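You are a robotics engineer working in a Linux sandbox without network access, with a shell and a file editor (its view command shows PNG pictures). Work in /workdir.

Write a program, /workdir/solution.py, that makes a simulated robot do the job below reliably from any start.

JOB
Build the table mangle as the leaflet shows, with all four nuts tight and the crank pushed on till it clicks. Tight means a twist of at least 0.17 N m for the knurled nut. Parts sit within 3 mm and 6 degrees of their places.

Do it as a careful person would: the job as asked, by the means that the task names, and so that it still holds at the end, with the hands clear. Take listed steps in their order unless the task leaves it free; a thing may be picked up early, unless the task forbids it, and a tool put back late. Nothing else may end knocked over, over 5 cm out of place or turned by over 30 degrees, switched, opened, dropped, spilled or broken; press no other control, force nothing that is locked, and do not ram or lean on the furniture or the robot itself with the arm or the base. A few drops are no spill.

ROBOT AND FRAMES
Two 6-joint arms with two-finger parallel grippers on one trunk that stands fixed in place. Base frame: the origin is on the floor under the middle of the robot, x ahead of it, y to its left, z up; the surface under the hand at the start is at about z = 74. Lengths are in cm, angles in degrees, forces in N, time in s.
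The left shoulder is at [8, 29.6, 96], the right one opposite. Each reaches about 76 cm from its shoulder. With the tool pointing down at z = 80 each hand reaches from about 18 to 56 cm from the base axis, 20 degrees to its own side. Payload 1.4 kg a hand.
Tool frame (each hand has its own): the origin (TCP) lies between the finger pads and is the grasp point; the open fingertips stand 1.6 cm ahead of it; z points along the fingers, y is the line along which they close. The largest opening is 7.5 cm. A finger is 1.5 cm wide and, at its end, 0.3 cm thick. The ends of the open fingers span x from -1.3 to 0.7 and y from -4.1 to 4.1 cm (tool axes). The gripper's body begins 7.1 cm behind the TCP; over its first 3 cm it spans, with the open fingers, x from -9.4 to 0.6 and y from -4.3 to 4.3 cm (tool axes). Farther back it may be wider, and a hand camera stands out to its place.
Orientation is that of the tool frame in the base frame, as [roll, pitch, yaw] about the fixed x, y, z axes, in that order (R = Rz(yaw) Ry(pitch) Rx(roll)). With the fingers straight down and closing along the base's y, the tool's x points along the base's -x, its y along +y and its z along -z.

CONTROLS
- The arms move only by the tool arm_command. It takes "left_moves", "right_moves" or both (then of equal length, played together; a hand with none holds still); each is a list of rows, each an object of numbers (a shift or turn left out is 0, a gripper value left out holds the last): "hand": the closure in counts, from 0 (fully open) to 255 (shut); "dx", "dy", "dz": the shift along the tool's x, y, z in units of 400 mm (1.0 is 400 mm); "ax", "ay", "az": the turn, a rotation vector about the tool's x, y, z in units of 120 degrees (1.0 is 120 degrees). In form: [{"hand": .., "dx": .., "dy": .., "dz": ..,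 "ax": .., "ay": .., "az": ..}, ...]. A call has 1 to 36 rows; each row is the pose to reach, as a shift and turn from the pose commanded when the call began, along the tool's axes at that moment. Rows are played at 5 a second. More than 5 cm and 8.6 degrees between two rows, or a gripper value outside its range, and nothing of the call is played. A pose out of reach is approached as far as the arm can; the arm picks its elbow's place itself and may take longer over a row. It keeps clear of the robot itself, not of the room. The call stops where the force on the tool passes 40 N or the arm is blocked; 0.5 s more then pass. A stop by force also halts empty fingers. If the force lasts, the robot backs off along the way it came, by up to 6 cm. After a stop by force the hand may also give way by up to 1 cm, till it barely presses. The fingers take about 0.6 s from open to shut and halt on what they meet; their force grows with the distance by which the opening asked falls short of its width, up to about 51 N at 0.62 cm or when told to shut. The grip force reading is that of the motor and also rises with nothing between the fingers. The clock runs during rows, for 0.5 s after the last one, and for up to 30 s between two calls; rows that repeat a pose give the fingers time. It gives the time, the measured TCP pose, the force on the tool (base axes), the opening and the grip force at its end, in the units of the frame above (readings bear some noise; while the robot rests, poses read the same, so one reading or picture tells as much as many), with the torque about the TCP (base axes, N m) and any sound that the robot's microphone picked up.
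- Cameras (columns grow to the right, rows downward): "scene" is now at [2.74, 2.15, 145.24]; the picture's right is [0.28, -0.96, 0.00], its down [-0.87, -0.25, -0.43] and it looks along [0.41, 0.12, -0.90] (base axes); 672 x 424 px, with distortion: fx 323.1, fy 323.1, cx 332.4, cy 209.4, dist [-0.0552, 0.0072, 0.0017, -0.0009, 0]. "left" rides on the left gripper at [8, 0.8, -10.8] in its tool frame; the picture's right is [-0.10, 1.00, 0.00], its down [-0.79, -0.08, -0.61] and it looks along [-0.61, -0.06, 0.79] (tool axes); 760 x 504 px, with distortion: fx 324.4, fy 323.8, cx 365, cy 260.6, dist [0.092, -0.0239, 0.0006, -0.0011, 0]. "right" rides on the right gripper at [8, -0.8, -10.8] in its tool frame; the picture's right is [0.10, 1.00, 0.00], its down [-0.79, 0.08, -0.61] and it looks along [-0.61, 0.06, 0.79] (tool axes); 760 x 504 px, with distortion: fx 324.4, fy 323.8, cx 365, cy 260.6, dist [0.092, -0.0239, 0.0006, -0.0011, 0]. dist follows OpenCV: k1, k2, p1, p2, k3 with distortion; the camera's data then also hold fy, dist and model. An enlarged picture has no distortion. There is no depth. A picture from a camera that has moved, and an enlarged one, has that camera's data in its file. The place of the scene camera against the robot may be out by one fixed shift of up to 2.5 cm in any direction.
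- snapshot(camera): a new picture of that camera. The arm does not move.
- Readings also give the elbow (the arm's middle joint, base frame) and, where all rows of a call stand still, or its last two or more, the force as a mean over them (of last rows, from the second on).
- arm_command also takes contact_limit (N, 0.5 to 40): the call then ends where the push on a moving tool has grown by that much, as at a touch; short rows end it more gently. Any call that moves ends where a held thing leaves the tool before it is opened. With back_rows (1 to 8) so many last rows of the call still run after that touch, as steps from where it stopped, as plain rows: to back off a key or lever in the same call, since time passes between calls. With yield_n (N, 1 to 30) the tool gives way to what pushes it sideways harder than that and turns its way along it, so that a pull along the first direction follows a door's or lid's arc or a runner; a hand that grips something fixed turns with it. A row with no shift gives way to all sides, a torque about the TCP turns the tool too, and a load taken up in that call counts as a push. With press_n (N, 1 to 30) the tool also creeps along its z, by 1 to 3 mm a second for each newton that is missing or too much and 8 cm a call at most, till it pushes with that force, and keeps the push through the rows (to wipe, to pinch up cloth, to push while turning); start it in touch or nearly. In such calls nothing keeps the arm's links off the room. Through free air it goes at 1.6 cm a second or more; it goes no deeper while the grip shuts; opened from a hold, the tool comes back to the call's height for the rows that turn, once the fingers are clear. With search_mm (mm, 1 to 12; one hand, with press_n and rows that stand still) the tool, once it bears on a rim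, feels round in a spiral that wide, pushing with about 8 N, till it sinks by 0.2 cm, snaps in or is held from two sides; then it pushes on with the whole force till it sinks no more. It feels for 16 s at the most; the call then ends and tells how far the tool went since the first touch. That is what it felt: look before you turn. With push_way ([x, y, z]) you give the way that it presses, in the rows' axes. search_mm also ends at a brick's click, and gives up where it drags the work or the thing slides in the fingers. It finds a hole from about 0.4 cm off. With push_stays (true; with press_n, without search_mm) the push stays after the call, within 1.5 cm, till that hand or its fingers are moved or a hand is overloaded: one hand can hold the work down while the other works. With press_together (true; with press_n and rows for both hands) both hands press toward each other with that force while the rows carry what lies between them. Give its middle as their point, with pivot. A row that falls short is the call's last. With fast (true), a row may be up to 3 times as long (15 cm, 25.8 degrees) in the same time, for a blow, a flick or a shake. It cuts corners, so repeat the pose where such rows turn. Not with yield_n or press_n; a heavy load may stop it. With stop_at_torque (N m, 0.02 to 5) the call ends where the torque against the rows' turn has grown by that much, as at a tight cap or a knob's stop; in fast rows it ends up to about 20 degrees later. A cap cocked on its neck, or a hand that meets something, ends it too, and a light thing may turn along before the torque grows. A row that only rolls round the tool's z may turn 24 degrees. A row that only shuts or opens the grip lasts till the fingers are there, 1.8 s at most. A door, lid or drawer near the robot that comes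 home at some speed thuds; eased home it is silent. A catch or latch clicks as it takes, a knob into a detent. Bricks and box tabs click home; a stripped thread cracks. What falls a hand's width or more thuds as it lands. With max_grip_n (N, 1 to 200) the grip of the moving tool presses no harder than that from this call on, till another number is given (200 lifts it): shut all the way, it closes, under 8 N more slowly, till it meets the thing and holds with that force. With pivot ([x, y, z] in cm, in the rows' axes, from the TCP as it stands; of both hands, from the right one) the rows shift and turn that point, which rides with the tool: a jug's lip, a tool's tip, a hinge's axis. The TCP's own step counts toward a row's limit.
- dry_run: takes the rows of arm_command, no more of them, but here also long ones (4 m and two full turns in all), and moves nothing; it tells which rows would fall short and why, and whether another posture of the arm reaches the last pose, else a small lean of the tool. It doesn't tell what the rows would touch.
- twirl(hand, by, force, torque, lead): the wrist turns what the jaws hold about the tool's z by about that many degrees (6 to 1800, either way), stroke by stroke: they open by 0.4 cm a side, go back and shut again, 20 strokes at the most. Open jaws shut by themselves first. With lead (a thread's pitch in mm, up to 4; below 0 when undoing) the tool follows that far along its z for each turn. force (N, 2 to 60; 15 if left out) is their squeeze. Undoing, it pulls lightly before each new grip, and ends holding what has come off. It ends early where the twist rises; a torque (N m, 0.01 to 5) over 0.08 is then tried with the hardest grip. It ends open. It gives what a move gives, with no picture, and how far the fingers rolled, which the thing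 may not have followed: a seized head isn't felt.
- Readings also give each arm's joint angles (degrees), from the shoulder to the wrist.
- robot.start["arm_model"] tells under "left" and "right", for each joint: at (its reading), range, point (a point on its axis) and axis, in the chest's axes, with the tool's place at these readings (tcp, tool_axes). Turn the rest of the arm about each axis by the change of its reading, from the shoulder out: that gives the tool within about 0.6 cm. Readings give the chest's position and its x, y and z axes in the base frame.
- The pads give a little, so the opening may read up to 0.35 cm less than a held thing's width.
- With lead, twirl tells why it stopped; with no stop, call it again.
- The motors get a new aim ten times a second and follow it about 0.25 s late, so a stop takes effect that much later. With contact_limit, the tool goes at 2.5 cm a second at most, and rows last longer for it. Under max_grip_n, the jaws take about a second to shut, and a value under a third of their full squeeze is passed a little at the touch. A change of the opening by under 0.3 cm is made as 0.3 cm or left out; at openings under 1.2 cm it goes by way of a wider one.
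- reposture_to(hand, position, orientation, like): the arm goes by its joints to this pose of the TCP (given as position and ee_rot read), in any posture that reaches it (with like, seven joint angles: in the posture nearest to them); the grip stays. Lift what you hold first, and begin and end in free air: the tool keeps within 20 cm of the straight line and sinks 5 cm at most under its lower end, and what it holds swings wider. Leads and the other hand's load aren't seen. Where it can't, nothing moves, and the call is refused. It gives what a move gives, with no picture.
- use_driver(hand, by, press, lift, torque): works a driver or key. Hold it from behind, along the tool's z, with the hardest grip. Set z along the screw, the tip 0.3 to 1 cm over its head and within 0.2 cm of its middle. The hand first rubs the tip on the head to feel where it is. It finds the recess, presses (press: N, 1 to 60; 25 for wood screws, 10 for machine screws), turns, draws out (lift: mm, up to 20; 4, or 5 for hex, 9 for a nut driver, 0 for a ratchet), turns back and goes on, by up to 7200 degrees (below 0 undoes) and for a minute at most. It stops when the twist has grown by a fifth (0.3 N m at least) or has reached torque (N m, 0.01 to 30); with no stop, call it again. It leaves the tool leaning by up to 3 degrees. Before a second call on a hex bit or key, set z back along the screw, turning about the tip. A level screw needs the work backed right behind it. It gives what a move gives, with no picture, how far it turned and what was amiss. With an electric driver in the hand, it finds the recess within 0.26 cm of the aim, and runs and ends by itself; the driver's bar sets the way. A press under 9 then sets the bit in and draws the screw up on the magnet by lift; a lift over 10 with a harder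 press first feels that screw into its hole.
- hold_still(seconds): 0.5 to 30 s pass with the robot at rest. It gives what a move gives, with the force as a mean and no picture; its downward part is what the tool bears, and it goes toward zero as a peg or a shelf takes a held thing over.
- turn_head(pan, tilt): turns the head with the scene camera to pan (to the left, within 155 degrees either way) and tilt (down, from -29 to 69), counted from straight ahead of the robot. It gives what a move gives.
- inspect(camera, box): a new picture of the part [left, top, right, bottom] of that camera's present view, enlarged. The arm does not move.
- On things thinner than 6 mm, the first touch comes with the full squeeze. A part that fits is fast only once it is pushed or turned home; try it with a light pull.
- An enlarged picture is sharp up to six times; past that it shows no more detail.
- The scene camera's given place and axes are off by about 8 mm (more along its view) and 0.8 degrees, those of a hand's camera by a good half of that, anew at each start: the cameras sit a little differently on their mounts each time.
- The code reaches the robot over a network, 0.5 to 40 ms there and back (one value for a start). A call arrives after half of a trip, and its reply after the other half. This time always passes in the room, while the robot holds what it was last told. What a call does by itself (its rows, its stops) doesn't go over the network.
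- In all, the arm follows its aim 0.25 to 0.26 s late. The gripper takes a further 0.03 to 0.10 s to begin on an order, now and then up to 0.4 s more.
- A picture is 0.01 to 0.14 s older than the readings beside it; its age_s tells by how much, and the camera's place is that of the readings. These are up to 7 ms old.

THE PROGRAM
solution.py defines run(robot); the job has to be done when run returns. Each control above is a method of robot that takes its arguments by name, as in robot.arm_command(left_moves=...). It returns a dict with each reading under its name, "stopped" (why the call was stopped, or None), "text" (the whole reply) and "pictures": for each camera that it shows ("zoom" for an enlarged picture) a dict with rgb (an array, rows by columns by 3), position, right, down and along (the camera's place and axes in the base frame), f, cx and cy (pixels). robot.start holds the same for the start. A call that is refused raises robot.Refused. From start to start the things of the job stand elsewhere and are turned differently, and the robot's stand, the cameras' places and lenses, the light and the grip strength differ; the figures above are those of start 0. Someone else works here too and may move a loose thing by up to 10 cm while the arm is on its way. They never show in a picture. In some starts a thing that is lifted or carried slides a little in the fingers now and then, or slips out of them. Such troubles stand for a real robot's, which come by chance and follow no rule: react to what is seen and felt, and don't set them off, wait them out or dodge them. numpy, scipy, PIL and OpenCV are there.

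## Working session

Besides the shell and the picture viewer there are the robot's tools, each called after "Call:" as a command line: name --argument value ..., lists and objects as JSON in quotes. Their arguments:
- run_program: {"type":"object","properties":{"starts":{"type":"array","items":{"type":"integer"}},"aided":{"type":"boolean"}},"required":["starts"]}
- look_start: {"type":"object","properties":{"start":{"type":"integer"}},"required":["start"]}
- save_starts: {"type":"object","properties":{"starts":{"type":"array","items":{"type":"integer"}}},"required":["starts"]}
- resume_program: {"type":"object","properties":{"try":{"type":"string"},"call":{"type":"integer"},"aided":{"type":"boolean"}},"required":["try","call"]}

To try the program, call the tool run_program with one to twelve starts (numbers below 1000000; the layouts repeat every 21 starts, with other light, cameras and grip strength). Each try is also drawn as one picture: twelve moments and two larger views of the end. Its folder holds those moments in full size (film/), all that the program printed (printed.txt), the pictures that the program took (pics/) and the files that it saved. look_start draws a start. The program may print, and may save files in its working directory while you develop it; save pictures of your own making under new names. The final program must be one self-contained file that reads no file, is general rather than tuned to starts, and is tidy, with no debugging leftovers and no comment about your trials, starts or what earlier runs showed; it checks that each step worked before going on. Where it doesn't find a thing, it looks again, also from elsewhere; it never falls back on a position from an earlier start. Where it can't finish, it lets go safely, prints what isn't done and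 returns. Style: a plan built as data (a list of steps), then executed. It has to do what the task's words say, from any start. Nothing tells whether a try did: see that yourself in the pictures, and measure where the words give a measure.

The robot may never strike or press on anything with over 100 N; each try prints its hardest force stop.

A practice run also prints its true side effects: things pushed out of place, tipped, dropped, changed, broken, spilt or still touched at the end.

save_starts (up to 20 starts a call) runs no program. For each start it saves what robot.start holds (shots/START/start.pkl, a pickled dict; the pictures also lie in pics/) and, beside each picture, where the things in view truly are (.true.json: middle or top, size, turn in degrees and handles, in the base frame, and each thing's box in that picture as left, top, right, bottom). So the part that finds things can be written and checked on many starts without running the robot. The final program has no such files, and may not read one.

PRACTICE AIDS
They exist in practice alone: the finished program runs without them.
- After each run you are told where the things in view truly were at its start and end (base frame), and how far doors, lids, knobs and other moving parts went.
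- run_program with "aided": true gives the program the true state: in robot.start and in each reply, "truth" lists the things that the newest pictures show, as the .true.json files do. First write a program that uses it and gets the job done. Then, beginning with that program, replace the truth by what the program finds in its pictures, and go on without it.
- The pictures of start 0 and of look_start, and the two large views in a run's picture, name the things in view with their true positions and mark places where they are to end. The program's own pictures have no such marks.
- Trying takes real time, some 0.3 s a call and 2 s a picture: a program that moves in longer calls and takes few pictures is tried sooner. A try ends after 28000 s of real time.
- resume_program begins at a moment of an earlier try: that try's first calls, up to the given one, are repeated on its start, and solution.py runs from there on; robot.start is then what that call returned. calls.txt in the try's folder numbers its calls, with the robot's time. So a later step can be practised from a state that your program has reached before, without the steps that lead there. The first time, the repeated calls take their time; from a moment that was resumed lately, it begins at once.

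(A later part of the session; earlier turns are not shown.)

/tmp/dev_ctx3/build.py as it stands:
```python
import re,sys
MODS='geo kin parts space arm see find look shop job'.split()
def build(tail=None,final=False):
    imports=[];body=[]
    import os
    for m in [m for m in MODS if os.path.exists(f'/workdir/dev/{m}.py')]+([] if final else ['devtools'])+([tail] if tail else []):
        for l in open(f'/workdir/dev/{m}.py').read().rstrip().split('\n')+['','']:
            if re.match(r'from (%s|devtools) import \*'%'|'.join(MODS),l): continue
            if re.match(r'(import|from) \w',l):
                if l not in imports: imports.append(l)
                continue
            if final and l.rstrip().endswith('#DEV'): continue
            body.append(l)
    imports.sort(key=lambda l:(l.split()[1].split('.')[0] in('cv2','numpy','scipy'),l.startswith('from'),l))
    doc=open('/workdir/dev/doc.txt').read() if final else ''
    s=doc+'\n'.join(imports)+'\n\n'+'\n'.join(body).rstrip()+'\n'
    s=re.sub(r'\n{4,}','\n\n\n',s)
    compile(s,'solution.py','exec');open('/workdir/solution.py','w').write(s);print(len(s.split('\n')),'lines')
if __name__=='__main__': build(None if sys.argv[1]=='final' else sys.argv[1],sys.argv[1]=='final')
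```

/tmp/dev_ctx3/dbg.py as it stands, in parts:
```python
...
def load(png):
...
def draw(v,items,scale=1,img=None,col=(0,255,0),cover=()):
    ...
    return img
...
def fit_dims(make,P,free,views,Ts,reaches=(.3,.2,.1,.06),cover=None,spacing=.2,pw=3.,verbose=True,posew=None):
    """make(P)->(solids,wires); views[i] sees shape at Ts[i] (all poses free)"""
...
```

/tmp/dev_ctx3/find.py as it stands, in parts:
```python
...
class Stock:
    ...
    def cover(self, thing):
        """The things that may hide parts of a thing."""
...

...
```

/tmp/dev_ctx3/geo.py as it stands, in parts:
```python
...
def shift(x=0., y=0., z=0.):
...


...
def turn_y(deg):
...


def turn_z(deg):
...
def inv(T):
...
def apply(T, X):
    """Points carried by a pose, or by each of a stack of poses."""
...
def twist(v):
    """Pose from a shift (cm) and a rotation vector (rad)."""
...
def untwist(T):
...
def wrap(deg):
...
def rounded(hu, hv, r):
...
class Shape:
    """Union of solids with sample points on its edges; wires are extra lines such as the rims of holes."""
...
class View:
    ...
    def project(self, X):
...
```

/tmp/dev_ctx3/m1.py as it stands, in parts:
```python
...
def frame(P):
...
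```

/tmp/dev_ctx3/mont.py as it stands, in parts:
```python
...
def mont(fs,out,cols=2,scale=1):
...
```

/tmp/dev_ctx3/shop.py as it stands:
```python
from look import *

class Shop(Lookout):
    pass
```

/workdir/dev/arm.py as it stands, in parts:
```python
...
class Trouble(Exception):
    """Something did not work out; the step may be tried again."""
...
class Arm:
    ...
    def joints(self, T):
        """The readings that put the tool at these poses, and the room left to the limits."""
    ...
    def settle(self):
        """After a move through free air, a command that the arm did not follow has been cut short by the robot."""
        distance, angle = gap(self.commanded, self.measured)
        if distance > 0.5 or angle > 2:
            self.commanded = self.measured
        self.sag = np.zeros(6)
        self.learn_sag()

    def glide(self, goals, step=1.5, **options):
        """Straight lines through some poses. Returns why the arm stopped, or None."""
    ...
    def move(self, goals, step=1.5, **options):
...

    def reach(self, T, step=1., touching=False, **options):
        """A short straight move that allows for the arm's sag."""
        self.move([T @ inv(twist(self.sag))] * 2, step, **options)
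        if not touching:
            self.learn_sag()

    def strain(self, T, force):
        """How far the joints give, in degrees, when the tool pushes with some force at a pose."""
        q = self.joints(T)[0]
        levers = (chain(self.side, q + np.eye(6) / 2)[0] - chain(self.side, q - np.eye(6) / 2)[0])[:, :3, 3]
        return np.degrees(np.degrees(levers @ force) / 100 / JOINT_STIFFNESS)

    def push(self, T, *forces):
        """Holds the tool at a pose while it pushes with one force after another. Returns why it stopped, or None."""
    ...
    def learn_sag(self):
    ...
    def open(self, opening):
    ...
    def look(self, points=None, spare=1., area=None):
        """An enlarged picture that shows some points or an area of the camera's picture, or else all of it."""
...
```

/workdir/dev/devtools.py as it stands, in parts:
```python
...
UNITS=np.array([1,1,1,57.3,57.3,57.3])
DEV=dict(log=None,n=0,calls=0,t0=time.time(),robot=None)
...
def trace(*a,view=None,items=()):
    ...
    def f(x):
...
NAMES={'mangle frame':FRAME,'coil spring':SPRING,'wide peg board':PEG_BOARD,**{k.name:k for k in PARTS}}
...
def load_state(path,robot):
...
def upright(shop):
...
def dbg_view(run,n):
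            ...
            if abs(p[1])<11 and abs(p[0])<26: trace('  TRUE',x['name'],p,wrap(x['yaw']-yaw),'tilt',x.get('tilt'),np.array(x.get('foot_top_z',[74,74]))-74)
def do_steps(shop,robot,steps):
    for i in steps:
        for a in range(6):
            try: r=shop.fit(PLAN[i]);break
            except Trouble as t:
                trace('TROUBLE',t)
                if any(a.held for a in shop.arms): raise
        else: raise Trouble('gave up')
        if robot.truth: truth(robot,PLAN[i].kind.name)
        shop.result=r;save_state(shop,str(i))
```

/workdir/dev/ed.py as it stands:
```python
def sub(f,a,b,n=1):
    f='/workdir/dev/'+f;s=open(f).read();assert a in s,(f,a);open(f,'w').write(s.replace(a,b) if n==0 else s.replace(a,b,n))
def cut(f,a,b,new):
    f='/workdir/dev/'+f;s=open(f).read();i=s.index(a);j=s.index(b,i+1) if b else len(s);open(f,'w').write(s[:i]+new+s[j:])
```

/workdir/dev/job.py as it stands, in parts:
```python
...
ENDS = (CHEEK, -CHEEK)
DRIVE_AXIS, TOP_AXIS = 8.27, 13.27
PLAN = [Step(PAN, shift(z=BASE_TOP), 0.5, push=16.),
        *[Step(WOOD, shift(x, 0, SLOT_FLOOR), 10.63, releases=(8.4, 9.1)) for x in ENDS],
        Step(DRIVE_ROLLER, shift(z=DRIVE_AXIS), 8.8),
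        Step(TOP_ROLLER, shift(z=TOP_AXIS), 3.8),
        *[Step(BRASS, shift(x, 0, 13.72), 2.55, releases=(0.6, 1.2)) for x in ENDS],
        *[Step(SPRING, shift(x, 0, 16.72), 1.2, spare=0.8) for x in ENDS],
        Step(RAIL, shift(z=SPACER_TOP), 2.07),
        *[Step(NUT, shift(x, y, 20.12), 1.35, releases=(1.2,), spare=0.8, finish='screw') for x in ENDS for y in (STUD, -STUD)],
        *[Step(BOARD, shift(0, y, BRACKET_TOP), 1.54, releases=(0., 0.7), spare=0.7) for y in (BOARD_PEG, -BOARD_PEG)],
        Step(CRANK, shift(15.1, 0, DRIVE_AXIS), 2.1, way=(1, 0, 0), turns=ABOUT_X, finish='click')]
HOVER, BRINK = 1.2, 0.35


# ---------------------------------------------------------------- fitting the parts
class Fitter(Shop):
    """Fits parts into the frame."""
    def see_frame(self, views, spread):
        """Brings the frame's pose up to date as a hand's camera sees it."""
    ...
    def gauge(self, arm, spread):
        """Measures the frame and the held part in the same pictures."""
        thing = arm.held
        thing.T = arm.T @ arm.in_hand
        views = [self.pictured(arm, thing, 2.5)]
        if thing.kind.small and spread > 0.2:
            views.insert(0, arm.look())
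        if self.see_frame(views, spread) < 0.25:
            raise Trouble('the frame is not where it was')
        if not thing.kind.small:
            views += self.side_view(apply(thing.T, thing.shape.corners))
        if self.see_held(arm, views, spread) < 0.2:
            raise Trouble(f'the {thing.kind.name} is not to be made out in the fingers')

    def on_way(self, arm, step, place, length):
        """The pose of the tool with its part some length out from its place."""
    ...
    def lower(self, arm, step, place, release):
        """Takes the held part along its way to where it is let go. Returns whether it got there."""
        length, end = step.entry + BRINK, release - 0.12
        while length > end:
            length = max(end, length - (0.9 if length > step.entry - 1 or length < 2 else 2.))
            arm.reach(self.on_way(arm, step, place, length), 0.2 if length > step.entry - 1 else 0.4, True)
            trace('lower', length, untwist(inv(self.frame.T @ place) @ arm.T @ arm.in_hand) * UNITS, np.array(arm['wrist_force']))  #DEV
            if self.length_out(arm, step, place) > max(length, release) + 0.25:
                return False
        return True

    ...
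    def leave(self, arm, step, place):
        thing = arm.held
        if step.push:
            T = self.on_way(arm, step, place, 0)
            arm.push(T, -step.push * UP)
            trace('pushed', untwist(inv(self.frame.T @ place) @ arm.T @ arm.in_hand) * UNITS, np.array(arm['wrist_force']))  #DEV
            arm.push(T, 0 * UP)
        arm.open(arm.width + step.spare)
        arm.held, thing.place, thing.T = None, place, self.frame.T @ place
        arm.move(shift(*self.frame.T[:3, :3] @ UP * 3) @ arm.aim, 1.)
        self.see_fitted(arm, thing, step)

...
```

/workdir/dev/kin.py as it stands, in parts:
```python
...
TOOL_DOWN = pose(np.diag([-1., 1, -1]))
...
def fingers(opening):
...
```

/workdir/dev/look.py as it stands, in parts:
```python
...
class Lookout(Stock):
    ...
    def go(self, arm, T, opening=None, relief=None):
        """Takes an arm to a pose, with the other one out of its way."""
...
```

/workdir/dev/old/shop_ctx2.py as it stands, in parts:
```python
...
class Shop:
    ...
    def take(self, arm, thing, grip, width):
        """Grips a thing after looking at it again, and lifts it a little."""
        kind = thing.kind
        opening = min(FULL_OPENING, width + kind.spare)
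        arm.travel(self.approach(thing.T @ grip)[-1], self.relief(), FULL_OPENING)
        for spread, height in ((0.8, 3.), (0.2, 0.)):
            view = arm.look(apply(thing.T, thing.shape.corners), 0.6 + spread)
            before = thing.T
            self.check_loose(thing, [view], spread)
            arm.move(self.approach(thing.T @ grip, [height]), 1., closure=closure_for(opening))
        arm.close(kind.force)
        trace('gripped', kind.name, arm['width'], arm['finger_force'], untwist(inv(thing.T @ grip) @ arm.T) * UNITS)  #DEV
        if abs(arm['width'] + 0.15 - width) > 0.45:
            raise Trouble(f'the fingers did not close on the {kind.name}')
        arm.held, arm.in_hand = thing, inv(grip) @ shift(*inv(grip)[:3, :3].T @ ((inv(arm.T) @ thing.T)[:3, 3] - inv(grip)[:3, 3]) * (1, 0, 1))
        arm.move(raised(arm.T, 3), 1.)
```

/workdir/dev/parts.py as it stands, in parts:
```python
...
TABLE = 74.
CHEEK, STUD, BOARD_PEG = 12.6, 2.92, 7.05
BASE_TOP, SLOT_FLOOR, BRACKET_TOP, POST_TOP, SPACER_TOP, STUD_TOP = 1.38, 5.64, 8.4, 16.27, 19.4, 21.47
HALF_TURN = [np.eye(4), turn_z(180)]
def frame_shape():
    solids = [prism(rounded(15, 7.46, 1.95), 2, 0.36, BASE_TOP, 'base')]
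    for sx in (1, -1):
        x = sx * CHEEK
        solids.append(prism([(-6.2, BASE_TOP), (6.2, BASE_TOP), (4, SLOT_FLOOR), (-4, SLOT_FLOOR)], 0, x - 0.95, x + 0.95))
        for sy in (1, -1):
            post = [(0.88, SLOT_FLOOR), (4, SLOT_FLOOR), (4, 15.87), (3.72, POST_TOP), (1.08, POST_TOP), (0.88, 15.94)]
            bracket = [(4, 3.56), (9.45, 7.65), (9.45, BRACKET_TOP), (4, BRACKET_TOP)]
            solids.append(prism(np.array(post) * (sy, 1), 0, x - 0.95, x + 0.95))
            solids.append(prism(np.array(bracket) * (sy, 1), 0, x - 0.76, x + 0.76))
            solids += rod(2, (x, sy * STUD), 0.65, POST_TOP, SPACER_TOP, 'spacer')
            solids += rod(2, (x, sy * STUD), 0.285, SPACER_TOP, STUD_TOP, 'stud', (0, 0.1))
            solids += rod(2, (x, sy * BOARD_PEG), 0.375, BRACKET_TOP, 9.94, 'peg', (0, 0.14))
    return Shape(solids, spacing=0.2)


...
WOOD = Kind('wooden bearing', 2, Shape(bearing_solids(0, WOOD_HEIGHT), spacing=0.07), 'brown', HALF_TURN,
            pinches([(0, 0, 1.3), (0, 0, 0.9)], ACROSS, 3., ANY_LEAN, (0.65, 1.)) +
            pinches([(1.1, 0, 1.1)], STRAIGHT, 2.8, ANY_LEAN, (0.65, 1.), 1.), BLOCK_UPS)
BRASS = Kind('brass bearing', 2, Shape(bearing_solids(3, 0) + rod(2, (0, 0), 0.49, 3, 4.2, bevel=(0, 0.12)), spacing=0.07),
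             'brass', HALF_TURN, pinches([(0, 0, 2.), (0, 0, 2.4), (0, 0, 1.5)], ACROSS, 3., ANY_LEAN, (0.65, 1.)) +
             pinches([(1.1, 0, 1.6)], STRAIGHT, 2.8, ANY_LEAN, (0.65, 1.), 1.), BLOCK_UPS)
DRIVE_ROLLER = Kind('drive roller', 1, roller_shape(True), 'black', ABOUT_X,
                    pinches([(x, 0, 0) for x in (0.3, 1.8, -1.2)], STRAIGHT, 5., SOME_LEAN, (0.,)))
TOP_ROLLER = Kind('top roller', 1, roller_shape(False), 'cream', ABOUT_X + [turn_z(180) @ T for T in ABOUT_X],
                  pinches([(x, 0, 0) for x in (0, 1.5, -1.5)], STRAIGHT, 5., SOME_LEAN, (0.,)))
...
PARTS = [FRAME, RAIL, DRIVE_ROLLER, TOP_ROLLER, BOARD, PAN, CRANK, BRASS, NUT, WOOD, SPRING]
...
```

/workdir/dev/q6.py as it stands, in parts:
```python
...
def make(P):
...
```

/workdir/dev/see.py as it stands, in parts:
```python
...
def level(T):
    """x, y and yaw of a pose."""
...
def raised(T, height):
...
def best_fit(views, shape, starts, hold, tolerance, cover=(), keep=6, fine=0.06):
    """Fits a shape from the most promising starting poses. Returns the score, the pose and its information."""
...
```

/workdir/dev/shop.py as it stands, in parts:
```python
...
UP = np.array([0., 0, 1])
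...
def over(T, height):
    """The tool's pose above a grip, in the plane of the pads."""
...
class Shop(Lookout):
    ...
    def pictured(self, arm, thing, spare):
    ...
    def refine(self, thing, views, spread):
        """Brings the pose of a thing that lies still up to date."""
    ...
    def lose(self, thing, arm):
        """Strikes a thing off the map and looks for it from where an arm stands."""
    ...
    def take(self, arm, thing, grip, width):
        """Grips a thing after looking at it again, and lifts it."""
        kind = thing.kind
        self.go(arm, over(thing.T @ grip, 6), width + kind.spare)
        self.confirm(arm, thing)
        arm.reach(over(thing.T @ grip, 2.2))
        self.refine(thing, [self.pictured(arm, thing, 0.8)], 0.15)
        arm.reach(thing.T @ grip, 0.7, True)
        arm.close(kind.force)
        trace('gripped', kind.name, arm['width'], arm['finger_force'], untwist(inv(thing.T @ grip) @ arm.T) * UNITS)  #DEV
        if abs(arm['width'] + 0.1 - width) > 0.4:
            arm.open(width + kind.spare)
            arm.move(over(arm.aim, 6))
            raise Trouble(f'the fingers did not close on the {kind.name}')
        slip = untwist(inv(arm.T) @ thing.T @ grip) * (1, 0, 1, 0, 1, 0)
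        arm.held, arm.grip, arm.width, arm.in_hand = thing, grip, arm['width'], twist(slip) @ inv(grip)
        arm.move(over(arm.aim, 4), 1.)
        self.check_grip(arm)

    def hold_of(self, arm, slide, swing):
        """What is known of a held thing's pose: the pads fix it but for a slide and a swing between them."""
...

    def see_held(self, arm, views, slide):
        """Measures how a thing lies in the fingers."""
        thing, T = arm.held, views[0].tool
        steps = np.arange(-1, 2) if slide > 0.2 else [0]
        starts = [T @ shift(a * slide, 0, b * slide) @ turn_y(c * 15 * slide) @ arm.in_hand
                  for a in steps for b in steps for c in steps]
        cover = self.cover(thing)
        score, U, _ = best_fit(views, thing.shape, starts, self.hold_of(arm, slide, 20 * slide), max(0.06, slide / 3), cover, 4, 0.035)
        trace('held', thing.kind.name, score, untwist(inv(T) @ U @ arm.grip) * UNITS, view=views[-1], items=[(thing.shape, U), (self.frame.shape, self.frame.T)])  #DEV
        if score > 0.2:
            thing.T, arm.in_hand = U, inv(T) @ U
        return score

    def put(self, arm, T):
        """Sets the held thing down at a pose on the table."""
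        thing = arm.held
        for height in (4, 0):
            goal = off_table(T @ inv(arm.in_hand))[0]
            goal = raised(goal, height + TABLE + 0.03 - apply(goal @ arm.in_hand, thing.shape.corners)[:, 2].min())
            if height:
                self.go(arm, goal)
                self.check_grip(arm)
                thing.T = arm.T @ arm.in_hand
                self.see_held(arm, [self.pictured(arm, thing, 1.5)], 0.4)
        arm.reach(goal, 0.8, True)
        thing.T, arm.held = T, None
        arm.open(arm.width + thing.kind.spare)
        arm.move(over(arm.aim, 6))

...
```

View /workdir/pics/m.png

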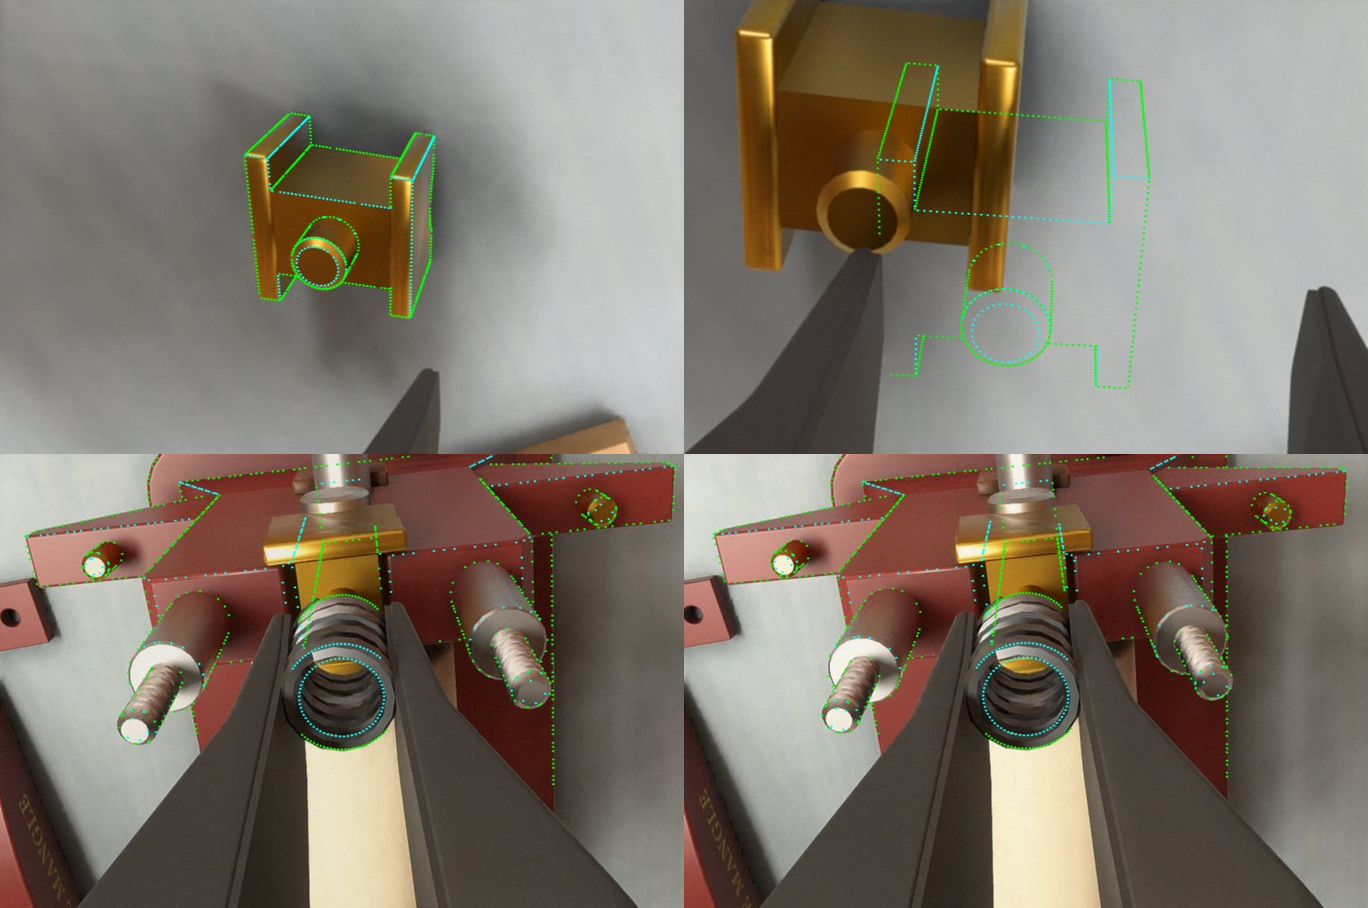

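```bash
cd /workdir/dev; cat q6.py; sed -n '/def fit_dims/,$p' dbg.py; sed -n 336,428p geo.py
```

```text
from devtools import *
import dbg
V=[];Ts=[]
for f,T,tool_,w,U in pickle.load(open('/tmp/fv.pkl','rb')):
    v=View(dbg.load(f[:-4]+'png'),T);v.cover=[(hand(w)[0],tool_,.15)];V.append(v);Ts.append(U)
def make(P):
    g=type('P',(),P)
    solids=[prism(rounded(g.bx,g.by,g.br),2,g.z0,g.z1,'base')]
    for sx in (1,-1):
        x=sx*g.ch
        solids.append(prism([(-g.fy,g.z1),(g.fy,g.z1),(g.po,g.slot),(-g.po,g.slot)],0,x-g.t,x+g.t,'foot'))
        solids.append(box(sx*g.gx,sx*(g.gx+g.gw),-g.gy,g.gy,g.z1,g.z1+g.gh,'guide'))
        for sy in (1,-1):
            post=[(g.pi,g.slot),(g.po,g.slot),(g.po,g.co),(g.to,g.top),(g.ti,g.top),(g.pi,g.ci)]
            br=[(g.po,g.b0),(g.bw,g.b1),(g.bw,g.bt),(g.po,g.bt)]
            solids.append(prism(np.array(post)*(sy,1),0,x-g.t,x+g.t,'post'))
            solids.append(prism(np.array(br)*(sy,1),0,x-g.bth,x+g.bth,'bracket'))
            solids.append(box(sx*g.gl,sx*(g.gx+g.gw),sy*g.gy,sy*(g.gy+g.gw),g.z1,g.z1+g.gh,'guide'))
            solids+=rod(2,(x,sy*g.sy),g.sr,g.top,g.st,'spacer')
            solids+=rod(2,(x,sy*g.sy),g.tr,g.st,g.tt,'stud',(0,.1))
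            solids+=rod(2,(x,sy*g.py),g.pr,g.bt,g.pt,'peg',(0,.14))
    return solids,[]
P,Ts=pickle.load(open('/tmp/fp.pkl','rb'))
for k in 'z0 z1 slot co top ci b0 b1 bt st pt'.split(): P[k]+=.2
Ts=[T@shift(z=-.2) for T in Ts]
P.update(z1=1.4,tt=21.4,gx=10.15,gy=2.95,gw=.3,gh=.3,gl=7)
for it,re in enumerate([(.2,.12,.08),(.1,.07,.05)]):
    P,Ts=dbg.fit_dims(make,P,[k for k in P if k not in('st','ch','gw','gh')],V,Ts,re,spacing=.1,pw=1.)
sh=Shape(*make(P),spacing=.1)
def crop(n,Q,r=70,s=3):
    v=V[n-1];T=Ts[n-1];im=dbg.draw(v,[(sh,T)],s,img=cv2.resize((255*(v.rgb/255.)**.7).astype(np.uint8),None,fx=s,fy=s,interpolation=cv2.INTER_CUBIC));u=np.clip(v.project(apply(T,Q)),(r*1.3,r),v.size-(r*1.3,r)).astype(int)*s
    return im[u[1]-r*s:u[1]+r*s,u[0]-int(r*1.3*s):u[0]+int(r*1.3*s)]
dbg.mont([crop(10,(9,2,1)),crop(1,(12.6,2.9,20.5)),crop(2,(-12.6,2.9,20.5)),crop(15,(12.6,2.9,20)),crop(3,(9,0,1.4)),crop(4,(-15,-5,1))],'../pics/m.png',3)
def fit_dims(make,P,free,views,Ts,reaches=(.3,.2,.1,.06),cover=None,spacing=.2,pw=3.,verbose=True,posew=None):
    """make(P)->(solids,wires); views[i] sees shape at Ts[i] (all poses free)"""
    P=dict(P);P0=dict(P);Ts=list(Ts);n=len(free);T0=list(Ts)
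    for reach in reaches:
        sh=Shape(*make(P),spacing=spacing)
        D=[]
        for k in free:
            Q=dict(P);Q[k]+=0.01;D.append((Shape(*make(Q),layout=sh.layout).points-sh.points)/0.01)
        D=np.array(D).reshape(n,len(sh.points),3)
        tr=[Trace(v,sh,T,reach,cover[i] if cover else (),1500) for i,(v,T) in enumerate(zip(views,Ts))]
        d=np.zeros(n)
        for width in (.6,.45,.35,.25,.2,.2):
            N=n+6*len(views);H=np.eye(N)*1.;g=np.zeros(N)
            H[:n,:n]=np.eye(n)*pw*10;g[:n]=pw*10*np.array([P0[k]-P[k] for k in free])-pw*10*d
            for i,t in enumerate(tr):
                sl=slice(n+6*i,n+6*i+6)
                if posew is not None: H[sl,sl]+=np.diag(posew);g[sl]+=posew*untwist(inv(Ts[i])@T0[i])
                if t.n<5: continue
                M=inv(t.view.T)@Ts[i];pts=t.points+np.tensordot(d,D[:,t.index],1)
                o,Y=t.offsets(M,pts);s=max(1,width*reach*t.scale);r,w=t.match(o,s);w=w/s**2*(.3+.7*t.contour)
                Jp=t.jacobian(M,Y);Jd=np.einsum('kij,ij->ik',D[:,t.index],Jp[:,:3])
                J=np.c_[Jd,Jp];ix=np.r_[np.arange(n),n+6*i+np.arange(6)]
                H[np.ix_(ix,ix)]+=J.T@(J*w[:,None]);g[ix]+=J.T@(w*r)
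            x=np.linalg.solve(H,g);d+=x[:n]
            Ts=[T@twist(x[n+6*i:n+6*i+6]) for i,T in enumerate(Ts)]
        for k,e in zip(free,d):P[k]+=e
    sd=np.sqrt(np.diag(np.linalg.inv(H)))[:n]
    if verbose: print(' '.join(f'{k}={P[k]:.3f}({s:.3f})' for k,s in zip(free,sd)))
    return P,Ts
def fit_dims2(make,P,free,obs,Ts,reaches,posew,spacing=.15,pw=30.,contour_only=False,centre=None):
    """obs: (view, variant, group, filter); Ts[group]"""
    P=dict(P);P0=dict(P);Ts=list(Ts);n=len(free);T0=list(centre or Ts)
    for reach in reaches:
        SH={}
        for var in set(o[1] for o in obs):
            sh=Shape(*make(P,var),spacing=spacing);D=[]
            for k in free:
                Q=dict(P);Q[k]+=0.01;D.append((Shape(*make(Q,var),layout=sh.layout).points-sh.points)/0.01)
            SH[var]=sh,np.array(D).reshape(n,len(sh.points),3)
        tr=[Trace(v,SH[var][0],Ts[g],reach,(),1500) for v,var,g,_ in obs]
        d=np.zeros(n)
        for width in (.6,.45,.35,.25,.2,.2):
            N=n+6*len(Ts);H=np.eye(N)*.01;g=np.zeros(N)
            H[:n,:n]=np.eye(n)*pw;g[:n]=pw*np.array([P0[k]-P[k] for k in free])-pw*d
            for i in range(len(Ts)):
                sl=slice(n+6*i,n+6*i+6);H[sl,sl]+=posew[i];g[sl]+=posew[i]@untwist(inv(Ts[i])@T0[i])
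            for t,(v,var,i,flt) in zip(tr,obs):
                if t.n<5: continue
                D=SH[var][1]
                M=inv(t.view.T)@Ts[i];pts=t.points+np.tensordot(d,D[:,t.index],1)
                o,Y=t.offsets(M,pts);s=max(1,width*reach*t.scale);r,w=t.match(o,s);w=w/s**2*(t.contour if contour_only else .3+.7*t.contour)*flt(t.points)
                Jp=t.jacobian(M,Y);Jd=np.einsum('kij,ij->ik',D[:,t.index],Jp[:,:3])
                J=np.c_[Jd,Jp];ix=np.r_[np.arange(n),n+6*i+np.arange(6)]
                H[np.ix_(ix,ix)]+=J.T@(J*w[:,None]);g[ix]+=J.T@(w*r)
            x=np.linalg.solve(H,g);d+=x[:n]
            Ts=[T@twist(x[n+6*i:n+6*i+6]) for i,T in enumerate(Ts)]
        for k,e in zip(free,d):P[k]+=e
    sd=np.sqrt(np.diag(np.linalg.inv(H)))[:n]
    print(' '.join(f'{k}={P[k]:.3f}({s:.3f})' for k,s in zip(free,sd)))
    return P,Ts
def adjoint(T):
    R,p=T[:3,:3],T[:3,3];K=np.array([[0,-p[2],p[1]],[p[2],0,-p[0]],[-p[1],p[0],0]])
    return np.block([[R,K@R],[np.zeros((3,3)),R]])
class Trace:
    """The edges of a shape in one view, each with the image edges found across it."""

    def __init__(self, view, shape, T, reach, cover=(), most=500):
        M = inv(view.T) @ T
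        index, contour = shape.outline(inv(M)[:3, 3])
        Y = apply(M, shape.points[index])
        uv = view.pixels(Y)
        step = view.pixels(Y + 0.05 * shape.tangents[index] @ M[:3, :3].T) - uv
        ok = (Y[:, 2] > 2) & view.inside(uv) & (np.linalg.norm(step, axis=1) * Y[:, 2] > 0.01 * view.f)
        for other, U, grow in list(cover) + view.cover:
            k = np.nonzero(ok)[0]
            ok[k] = ~other.blocks(apply(inv(U) @ T, shape.points[index[k]]), apply(inv(U), view.T[:3, 3]), grow)
        k = np.nonzero(ok)[0]
        if len(k) > most:
            k = k[np.linspace(0, len(k) - 1, most).astype(int)]
        self.view, self.index, self.contour, self.uv = view, index[k], contour[k], uv[k]
        self.points, self.n = shape.points[self.index], len(k)
        if not self.n:
            return
        along = unit(step[k])
        self.normal = along[:, ::-1] * (1, -1)
        self.scale = view.f / np.median(Y[k, 2])
        pitch = max(1., reach * self.scale / 24)
        half = max(3, int(reach * self.scale / pitch) + 2)
        offsets = np.arange(-half, half + 1) * pitch
        grid = self.uv[:, None] + offsets[None, :, None] * self.normal[:, None]
        image = view.tones(0.9 if pitch < 1.6 else 1.8 if pitch < 3.2 else 3.5)
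        profile = sum(sample(image, grid + s * 2.2 * pitch * along[:, None]) for s in (-1, 0, 1)) / 3
        slope = np.linalg.norm(profile[:, 2:] - profile[:, :-2], axis=2)
        a, b, c = slope[:, :-2], slope[:, 1:-1], slope[:, 2:]
        peak = np.where((b > a) & (b >= c), b, 0)
        best = np.argsort(-peak, axis=1)[:, :5]
        fraction = 0.5 * (a - c) / np.minimum(a - 2 * b + c, -1e-6)
        self.found = offsets[2:-2][best] + pitch * np.take_along_axis(fraction, best, 1).clip(-0.5, 0.5)
        strength = np.take_along_axis(peak, best, 1)
        self.strength = strength ** 2 / (strength ** 2 + 0.12 ** 2)

    def offsets(self, M, points=None):
        """How far each sample lies across its edge when the shape is at M in the camera's frame."""
        Y = apply(M, self.points if points is None else points)
        return ((self.view.pixels(Y) - self.uv) * self.normal).sum(1), Y

    def match(self, offsets, sigma):
        """Soft assignment: residual (pixels) and weight of each sample."""
        residual = self.found - offsets[:, None]
        w = self.strength * np.exp(-0.5 * (residual / sigma) ** 2)
        total = w.sum(1)
        return (w * residual).sum(1) / (total + 1e-9), total / (total + 0.12)

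    def jacobian(self, M, Y):
        """Change of the offsets with a small motion of the shape in its own frame."""
        g = np.c_[self.normal, -(self.normal * Y[:, :2]).sum(1) / Y[:, 2]] * (self.view.f / Y[:, 2:]) @ M[:3, :3]
        return np.c_[g, np.cross(self.points, g)]

    def equations(self, M, sigma, weights=1.):
        """Normal equations for a small motion of the shape in its own frame."""
        offsets, Y = self.offsets(M)
        residual, weight = self.match(offsets, sigma)
        weight, J = weight * weights / sigma ** 2, self.jacobian(M, Y)
        return J.T @ (J * weight[:, None]), J.T @ (weight * residual)

    def support(self, M, sigma):
        """For each sample, how well an image edge bears it out (0 to 1)."""
        residual = self.found - self.offsets(M)[0][:, None]
        return (self.strength * np.exp(-0.5 * (residual / sigma) ** 2)).max(1)


def fit_pose(views, shape, T, reaches, prior=None, cover=(), most=500):
    """Slides the shape's edges onto the image edges. prior is (pose, 6x6 information in the shape's frame)."""
    anchor, hold = prior if prior else (T, stiffness(3, 20))
    information = hold
    for reach in reaches:
        traces = [t for t in (Trace(v, shape, T, reach, cover, most) for v in views) if t.n > 5]
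        for width in (0.6, 0.45, 0.35, 0.25, 0.2):
            information, pull = hold.copy(), hold @ untwist(inv(T) @ anchor)
            for t in traces:
                H, g = t.equations(inv(t.view.T) @ T, max(1., width * reach * t.scale), min(1., 40 / t.n))
                information, pull = information + H, pull + g
            T = T @ twist(np.linalg.solve(information, pull))
    return T, information


def edge_score(views, shape, T, tolerance, cover=(), most=500):
    """Mean support of the shape's visible edges, silhouettes counting double, and their number."""
    total = count = 0.
    for view in views:
        t = Trace(view, shape, T, 2.5 * tolerance, cover, most)
        if t.n:
            w = 0.5 + 0.5 * t.contour
            total += w @ t.support(inv(view.T) @ T, max(1., tolerance * t.scale))
            count += w.sum()
    return total / max(count, 1e-9), count
```

```bash
cd /workdir/dev; cat > q8.py <<'E'
from devtools import *
import dbg,glob
exec(open('q6.py').read().split('def make(P):')[1].split('P,Ts=pickle')[0].join(['def make(P):','']))
V=[];Ts=[];C=[]
fitted=[(WOOD,shift(12.5,0,5.6),10),(WOOD,shift(-12.5,0,5.6),21),(DRIVE_ROLLER,shift(z=8.2),29),(TOP_ROLLER,shift(z=13.1),49),(BRASS,shift(12.5,0,13.5),59),(BRASS,shift(-12.5,0,13.5),72)]
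M={int(f[-7:-4]):pickle.load(open(f,'rb')) for f in glob.glob('../runs/024*/dbg/*.pkl')}
for n in sorted(M):
    if ' frame ' in M[n]['text'] and n<80 and not 34<n<47:
        v=dbg_view(24,n);T=v.items[0];c=[(k.shape,T@p,.1) for k,p,m in fitted if m<=n+1]
        nx=M.get(n+1)
        if nx and ' held ' in nx['text']: c.append(([k for k in PARTS if k.name in nx['text']][0].shape,nx['items'][0],.15))
        V.append(v);Ts.append(T);C.append(c)
print(len(V))
s=12.5/12.6
P=dict(bx=15,by=7.46,br=1.95,z0=.36,z1=1.38,ch=12.6,fy=6.2,po=4,slot=5.64,t=.95,pi=.88,co=15.87,to=3.72,top=16.27,ti=1.08,ci=15.94,b0=3.56,bw=9.45,b1=7.65,bt=8.4,bth=.76,sy=2.92,sr=.65,st=19.4,tr=.285,tt=21.47,py=7.05,pr=.375,pt=9.94,gx=10.2,gy=2.95,gw=.3,gh=.5,gl=7)
P={k:v*s for k,v in P.items()}
for i,(v,T) in enumerate(zip(V,Ts)):
    e=apply(inv(T),v.T[:3,3]);Ts[i]=T@shift(*e*(1-s))
for re in [(.2,.12,.08),(.1,.07,.05)]:
    P,Ts=dbg.fit_dims(make,P,[k for k in P if k not in('st','ch','gw','gh','gl','gx','gy')],V,Ts,re,C,spacing=.1,pw=1.)
pickle.dump((P,Ts),open('/tmp/fp2.pkl','wb'))
sh=Shape(*make(P),spacing=.1)
def crop(n,Q,r=80,s=3):
    v=V[n];T=Ts[n];im=dbg.draw(v,[(sh,T)],s,img=cv2.resize((255*(v.rgb/255.)**.7).astype(np.uint8),None,fx=s,fy=s,interpolation=cv2.INTER_CUBIC));u=np.clip(v.project(apply(T,Q)),(r*1.5,r),v.size-(r*1.5,r)).astype(int)*s
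    return im[u[1]-r*s:u[1]+r*s,u[0]-int(r*1.5*s):u[0]+int(r*1.5*s)]
dbg.mont([crop(-1,(12.5,2.9,17.5),110,2),crop(2,(12.5,2.9,17),110,2),crop(6,(-12.5,-2.9,17),110,2),crop(9,(12.5,2,19),110,2)],'../pics/m.png',2)
E
rm -f ../pics/m.png; python3 q8.py
```

```text
23
bx=14.943(0.005) by=7.425(0.004) br=2.004(0.016) z0=0.766(0.118) z1=1.353(0.010) fy=6.146(0.008) po=3.981(0.003) slot=5.456(0.023) t=0.969(0.001) pi=0.881(0.004) co=15.765(0.006) to=3.701(0.004) top=16.184(0.004) ti=1.114(0.005) ci=15.765(0.039) b0=3.603(0.022) bw=9.357(0.006) b1=7.704(0.021) bt=8.317(0.010) bth=0.782(0.002) sy=2.902(0.003) sr=0.654(0.001) tr=0.290(0.001) tt=21.330(0.003) py=6.991(0.005) pr=0.369(0.002) pt=9.816(0.012)
bx=14.947(0.005) by=7.433(0.004) br=2.013(0.016) z0=0.840(0.118) z1=1.349(0.010) fy=6.154(0.008) po=3.984(0.003) slot=5.468(0.024) t=0.969(0.001) pi=0.928(0.010) co=15.765(0.006) to=3.706(0.004) top=16.188(0.004) ti=1.117(0.006) ci=15.803(0.025) b0=3.604(0.023) bw=9.368(0.007) b1=7.712(0.021) bt=8.314(0.011) bth=0.784(0.002) sy=2.906(0.003) sr=0.655(0.001) tr=0.291(0.001) tt=21.328(0.003) py=6.993(0.005) pr=0.368(0.002) pt=9.821(0.012)
```

View /workdir/pics/m.png

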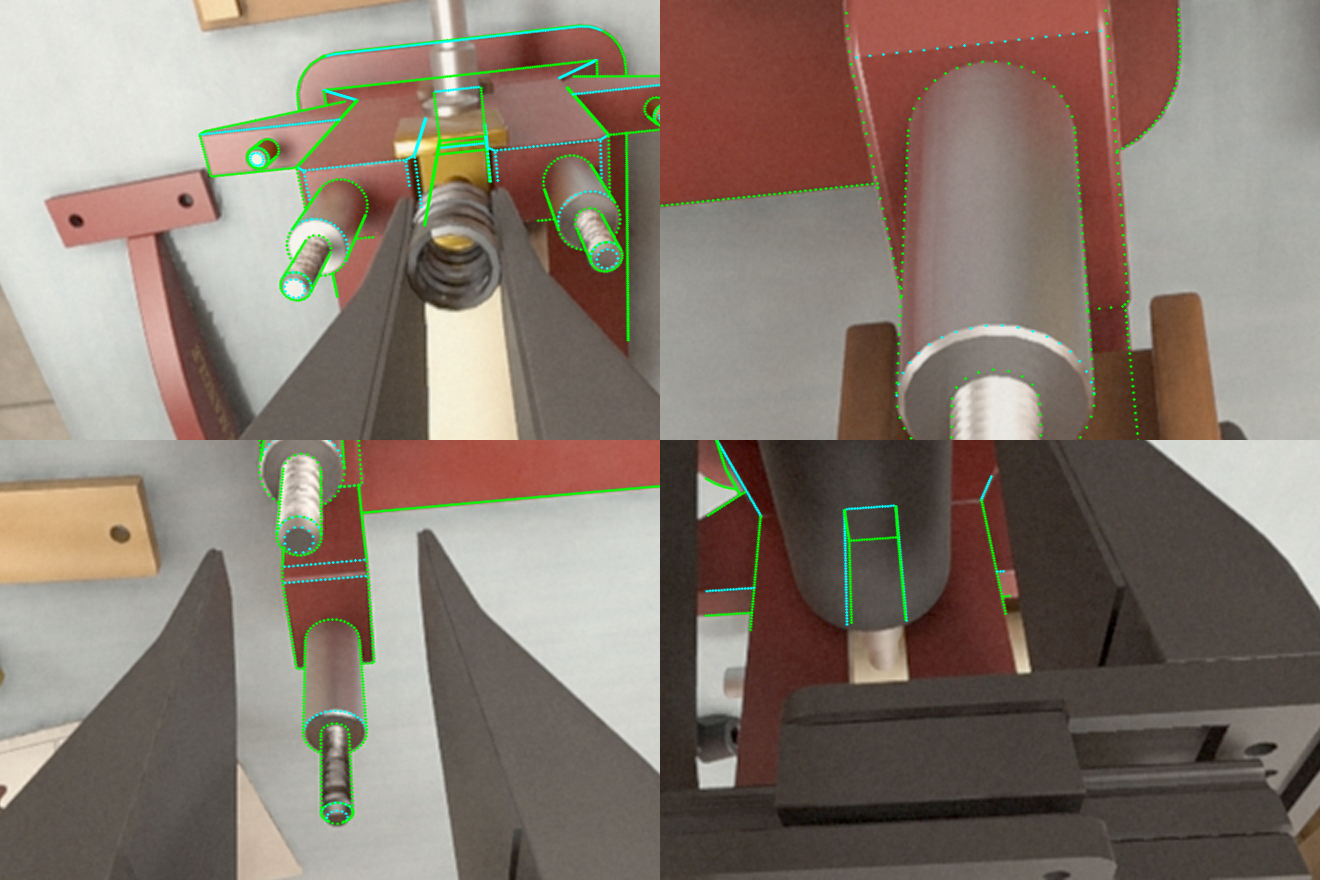

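```bash
cd /workdir/dev; cat > /tmp/e.py <<'E'
from ed import *
sub('parts.py',"12.6, 2.92, 7.05","12.5, 2.9, 7.")
sub('parts.py',"1.38, 5.64, 8.4, 16.27, 19.4, 21.47","1.4, 5.6, 8.39, 16.25, 19.31, 21.4")
sub('parts.py',"rounded(15, 7.46, 1.95), 2, 0.36,","rounded(14.95, 7.43, 2), 2, 0.4,")
sub('parts.py',"(-6.2, BASE_TOP), (6.2, BASE_TOP)","(-6.16, BASE_TOP), (6.16, BASE_TOP)")
sub('parts.py',"x - 0.95, x + 0.95","x - 0.97, x + 0.97",0)
sub('parts.py',"[(0.88, SLOT_FLOOR), (4, SLOT_FLOOR), (4, 15.87), (3.72, POST_TOP), (1.08, POST_TOP), (0.88, 15.94)]","[(0.9, SLOT_FLOOR), (4, SLOT_FLOOR), (4, 15.84), (3.7, POST_TOP), (1.12, POST_TOP), (0.9, 15.86)]")
sub('parts.py',"[(4, 3.56), (9.45, 7.65), (9.45, BRACKET_TOP), (4, BRACKET_TOP)]","[(4, 3.67), (9.38, 7.78), (9.38, BRACKET_TOP), (4, BRACKET_TOP)]")
sub('parts.py',"x - 0.76, x + 0.76","x - 0.78, x + 0.78")
sub('parts.py',"0.285, SPACER_TOP","0.29, SPACER_TOP")
sub('parts.py',"0.375, BRACKET_TOP, 9.94","0.37, BRACKET_TOP, 9.89")
sub('job.py',"8.27, 13.27","8.2, 13.15")
sub('job.py',"SLOT_FLOOR), 10.63","SLOT_FLOOR), 10.65")
sub('job.py',"z=TOP_AXIS), 3.8","z=TOP_AXIS), 3.9")
sub('job.py',"z=DRIVE_AXIS), 8.8","z=DRIVE_AXIS), 8.85")
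sub('job.py',"13.72), 2.55, releases=(0.6, 1.2)","13.5), 2.75, releases=(0.8, 1.4)")
sub('job.py',"16.72), 1.2","16.5), 1.2")
sub('job.py',"SPACER_TOP), 2.07","SPACER_TOP), 2.1")
sub('job.py',"20.12), 1.35","20.03), 1.37")
sub('job.py',"BRACKET_TOP), 1.54","BRACKET_TOP), 1.5")
sub('job.py',"""        if self.see_held(arm, views, spread) < 0.2:
            raise""","""        if not any(self.see_held(arm, views, slide) for slide in (spread, 0.5, 1.2) if slide >= spread):
            raise""")
cut('shop.py','    def see_held(','    def put(','''    def see_held(self, arm, views, slide):
        """Measures how a thing lies in the fingers. Returns whether it was made out."""
        thing, T = arm.held, views[0].tool
        steps = np.arange(-1, 2) if slide > 0.2 else [0]
        swings = np.arange(-2, 3) * 6 * slide if slide > 0.2 else [0]
        starts = [T @ shift(a * slide, 0, b * slide) @ turn_y(c) @ arm.in_hand for a in steps for b in steps for c in swings]
        hold = self.hold_of(arm, slide, 20 * slide)
        score, U, _ = best_fit(views, thing.shape, starts, hold, max(0.06, slide / 3), self.cover(thing), 5, 0.035)
        trace('held', thing.kind.name, score, untwist(inv(T) @ U @ arm.grip) * UNITS, view=views[-1], items=[(thing.shape, U), (self.frame.shape, self.frame.T)])  #DEV
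        if score < (0.45 if slide < 0.2 else 0.38 if slide < 1 else 0.25):
            return False
        thing.T, arm.in_hand = U, inv(T) @ U
        return True

''')
sub('shop.py',"""                self.see_held(arm, [self.pictured(arm, thing, 1.5)], 0.4)
""","""                views = [self.pictured(arm, thing, 2.)]
                any(self.see_held(arm, views, slide) for slide in (0.4, 1.2))
""")
sub('shop.py',"""        self.refine(thing, [self.pictured(arm, thing, 0.8)], 0.15)
        arm.reach(thing.T @ grip, 0.7, True)
""","""        before = thing.T
        if self.refine(thing, [self.pictured(arm, thing, 0.8)], 0.15) < 0.3:
            thing.T = before
            arm.move(over(arm.aim, 4))
            self.lose(thing, arm)
            raise Trouble(f'the {kind.name} has been moved')
        if not arm.feel(thing.T @ grip):
            arm.move(over(arm.aim, 6))
            raise Trouble(f'the fingers met something on their way round the {kind.name}')
""")
sub('shop.py',"        arm.reach(goal, 0.8, True)\n","        arm.feel(goal)\n")
cut('arm.py','    def reach(self','    def strain','''    def reach(self, T, step=1.):
        """A short straight move through free air that allows for the arm's sag."""
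        self.move([T @ inv(twist(self.sag))] * 2, step)
        self.learn_sag()

    def feel(self, T, step=0.5, limit=16.):
        """A slow straight move that ends at a touch. Returns whether it went all the way."""
        return not self.glide([T @ inv(twist(self.sag))] * 2, step, contact_limit=limit)

''')
sub('arm.py',"        if distance > 0.5 or angle > 2:","        if (distance > 0.5 or angle > 2) and (self.held is None or self.held.kind.small):")
sub('job.py',"            arm.reach(self.on_way(arm, step, place, length), 0.2 if length > step.entry - 1 else 0.4, True)\n","            arm.feel(self.on_way(arm, step, place, length), 0.2 if length > step.entry - 1 else 0.4, 22.)\n")
sub('devtools.py',"def do_steps(",'''_gauge=Fitter.gauge
def _gauge2(self,arm,spread):
    _gauge(self,arm,spread);t=self.robot.truth;th=arm.held
    F=[x for x in t if x['name']=='mangle frame'] if t else []
    c=[x for x in t if NAMES.get(x['name']) is th.kind] if F else []
    if c:
        F=F[0];yaw=F['yaw']+180*(abs(wrap(F['yaw']-level(self.frame.T)[2]))>90);mine=apply(inv(self.frame.T),th.centre)
        e=min([mine-apply(turn_z(-yaw),np.array(x['centre'])-F['centre']+(0,0,10.7)) for x in c],key=np.linalg.norm);trace('  ERR',th.kind.name,e)
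Fitter.gauge=_gauge2
def do_steps(''')
E
PYTHONPATH=. python3 /tmp/e.py; grep -n "reach(.*True" *.py | grep -v '^e[0-9]'; cat > e5.py <<'E'
from devtools import *
@guarded
def run(robot):
    shop=load_state('023_start8/state_0.pkl',robot);L,R=shop.arms;upright(shop)
    F=shop.frame
    T=[F.T@shift(CHEEK,0,18.5)@turn_z(a)@TOOL_DOWN for a in (90,-90)];T=max(T,key=lambda T:L.joints(T)[1])
    shop.go(L,raised(T,5),3.2);shop.see_frame([L.look()],.5)
    T=[F.T@shift(CHEEK,0,18.5)@turn_z(a)@TOOL_DOWN for a in (90,-90)];T=max(T,key=lambda T:L.joints(T)[1])
    L.reach(T)
    for d in np.arange(2,5.5,.4):
        ok=L.feel(raised(T,-d));trace('probe',18.5-d,(inv(F.T)@L.T)[:3,3],np.array(L['wrist_force']))
        if not ok or (inv(F.T)@L.T)[2,3]>18.5-d+.3: break
    L.reach(raised(T,4))
    do_steps(shop,robot,range(1,10))
E
python3 build.py e5
```

```text
2286 lines
```

Call:
resume_program --try "023_start8" --call 128 --aided true

```text
start 8: the program ran to its end; ended at 251 s after 0 calls; force stops 0; side effects: none; picture: runs/025_start8/film.png
truly, at the start (base frame, cm): mangle frame middle [45.2, 33.2, 84.7], turned -92.0 degrees; drip pan middle [35.7, 79.3, 75.0], turned -73.0 degrees; drive roller middle [42.4, 53.1, 77.4], turned 90.0 degrees; top roller middle [41.0, 61.8, 77.4], turned -90.0 degrees; wooden bearing middle [63.8, 18.1, 75.1], turned -170.0 degrees; brass bearing middle [41.4, -24.0, 76.1], turned 152.0 degrees; coil spring middle [45.2, 5.8, 75.3], turned 93.0 degrees; feed board middle [40.3, -2.7, 74.6], turned -90.0 degrees; wooden bearing middle [27.1, -18.4, 75.1], turned -32.0 degrees; brass bearing middle [59.1, -0.9, 76.1], turned -85.0 degrees; coil spring middle [21.8, 28.4, 75.3], turned -90.0 degrees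; feed board middle [50.8, -2.1, 74.6], turned -95.0 degrees; top rail middle [29.1, 29.9, 75.9], turned -87.0 degrees; knurled nut middle [55.0, -6.9, 74.8], turned 68.0 degrees; knurled nut middle [41.8, 14.7, 74.8], turned -166.0 degrees; knurled nut middle [22.5, 13.1, 74.8], turned 1.0 degrees
truly, at the end (base frame, cm): mangle frame middle [45.2, 33.2, 84.7], turned -92.0 degrees; drip pan middle [45.2, 33.2, 76.6], turned 88.0 degrees; drive roller middle [42.4, 53.1, 77.4], turned 90.0 degrees; top roller middle [41.0, 61.8, 77.4], turned -90.0 degrees; wooden bearing middle [63.8, 18.1, 75.1], turned -170.0 degrees; brass bearing middle [41.4, -24.0, 76.1], turned 152.0 degrees; coil spring middle [45.2, 5.8, 75.3], turned 93.0 degrees; feed board middle [40.3, -2.7, 74.6], turned -90.0 degrees; wooden bearing middle [27.1, -18.4, 75.1], turned -32.0 degrees; brass bearing middle [59.1, -0.9, 76.1], turned -85.0 degrees; coil spring middle [21.8, 28.4, 75.3], turned -90.0 degrees; feed board middle [50.8, -2.1, 74.6], turned -95.0 degrees; top rail middle [29.1, 29.9, 75.9], turned -87.0 degrees; knurled nut middle [55.0, -6.9, 74.8], turned 68.0 degrees; knurled nut middle [41.8, 14.7, 74.8], turned -166.0 degrees; knurled nut middle [22.5, 13.1, 74.8], turned 1.0 degrees
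```

```bash
cd /workdir/dev; ../L ' (refine|side|frame|held|confirm|lower|seat|STATE|gripped) ' | sed 's/sag .*//'
```

```text
c128 Traceback (most recent call last):
  File "solution.py", line 2231, in run
    try: f(robot)
         ~^^^^^^^
  File "solution.py", line 2278, in run
    shop.go(L,raised(T,5),3.2);shop.see_frame([L.look()],.5)
    ~~~~~~~^^^^^^^^^^^^^^^^^^^
  File "solution.py", line 1531, in go
    arm.travel(T, relief or self.relief(), opening)
    ~~~~~~~~~~^^^^^^^^^^^^^^^^^^^^^^^^^^^^^^^^^^^^^
  File "solution.py", line 1021, in travel
    raise Trouble(f'no free way for the {self.side} arm')
<run_path>.Trouble: no free way for the left arm

c128 END real=66
```

```bash
cd /workdir/dev; cat > /tmp/e.py <<'E'
from ed import *
sub('e5.py','shift(CHEEK,0,18.5)','shift(-CHEEK,0,18.5)',0)
sub('e5.py','raised(T,5),3.2','raised(T,2),3.2')
sub('e5.py','L.reach(raised(T,4))','L.reach(raised(T,2))')
sub('job.py',"            arm.push(T, -step.push * UP)\n","            arm.push(T, *step.push * RUBBING @ self.frame.T[:3, :3].T)\n")
sub('job.py',"HOVER, BRINK = 1.2, 0.35\n","HOVER, BRINK = 1.2, 0.35\nRUBBING = np.array([(0, 0, -0.6), (0.3, 0, -0.6), (-0.3, 0, -0.6), (0, 0.3, -0.6), (0, -0.3, -0.6), (0, 0, -1)])\n")
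E
PYTHONPATH=. python3 /tmp/e.py;python3 build.py e5
```

```text
2287 lines
```

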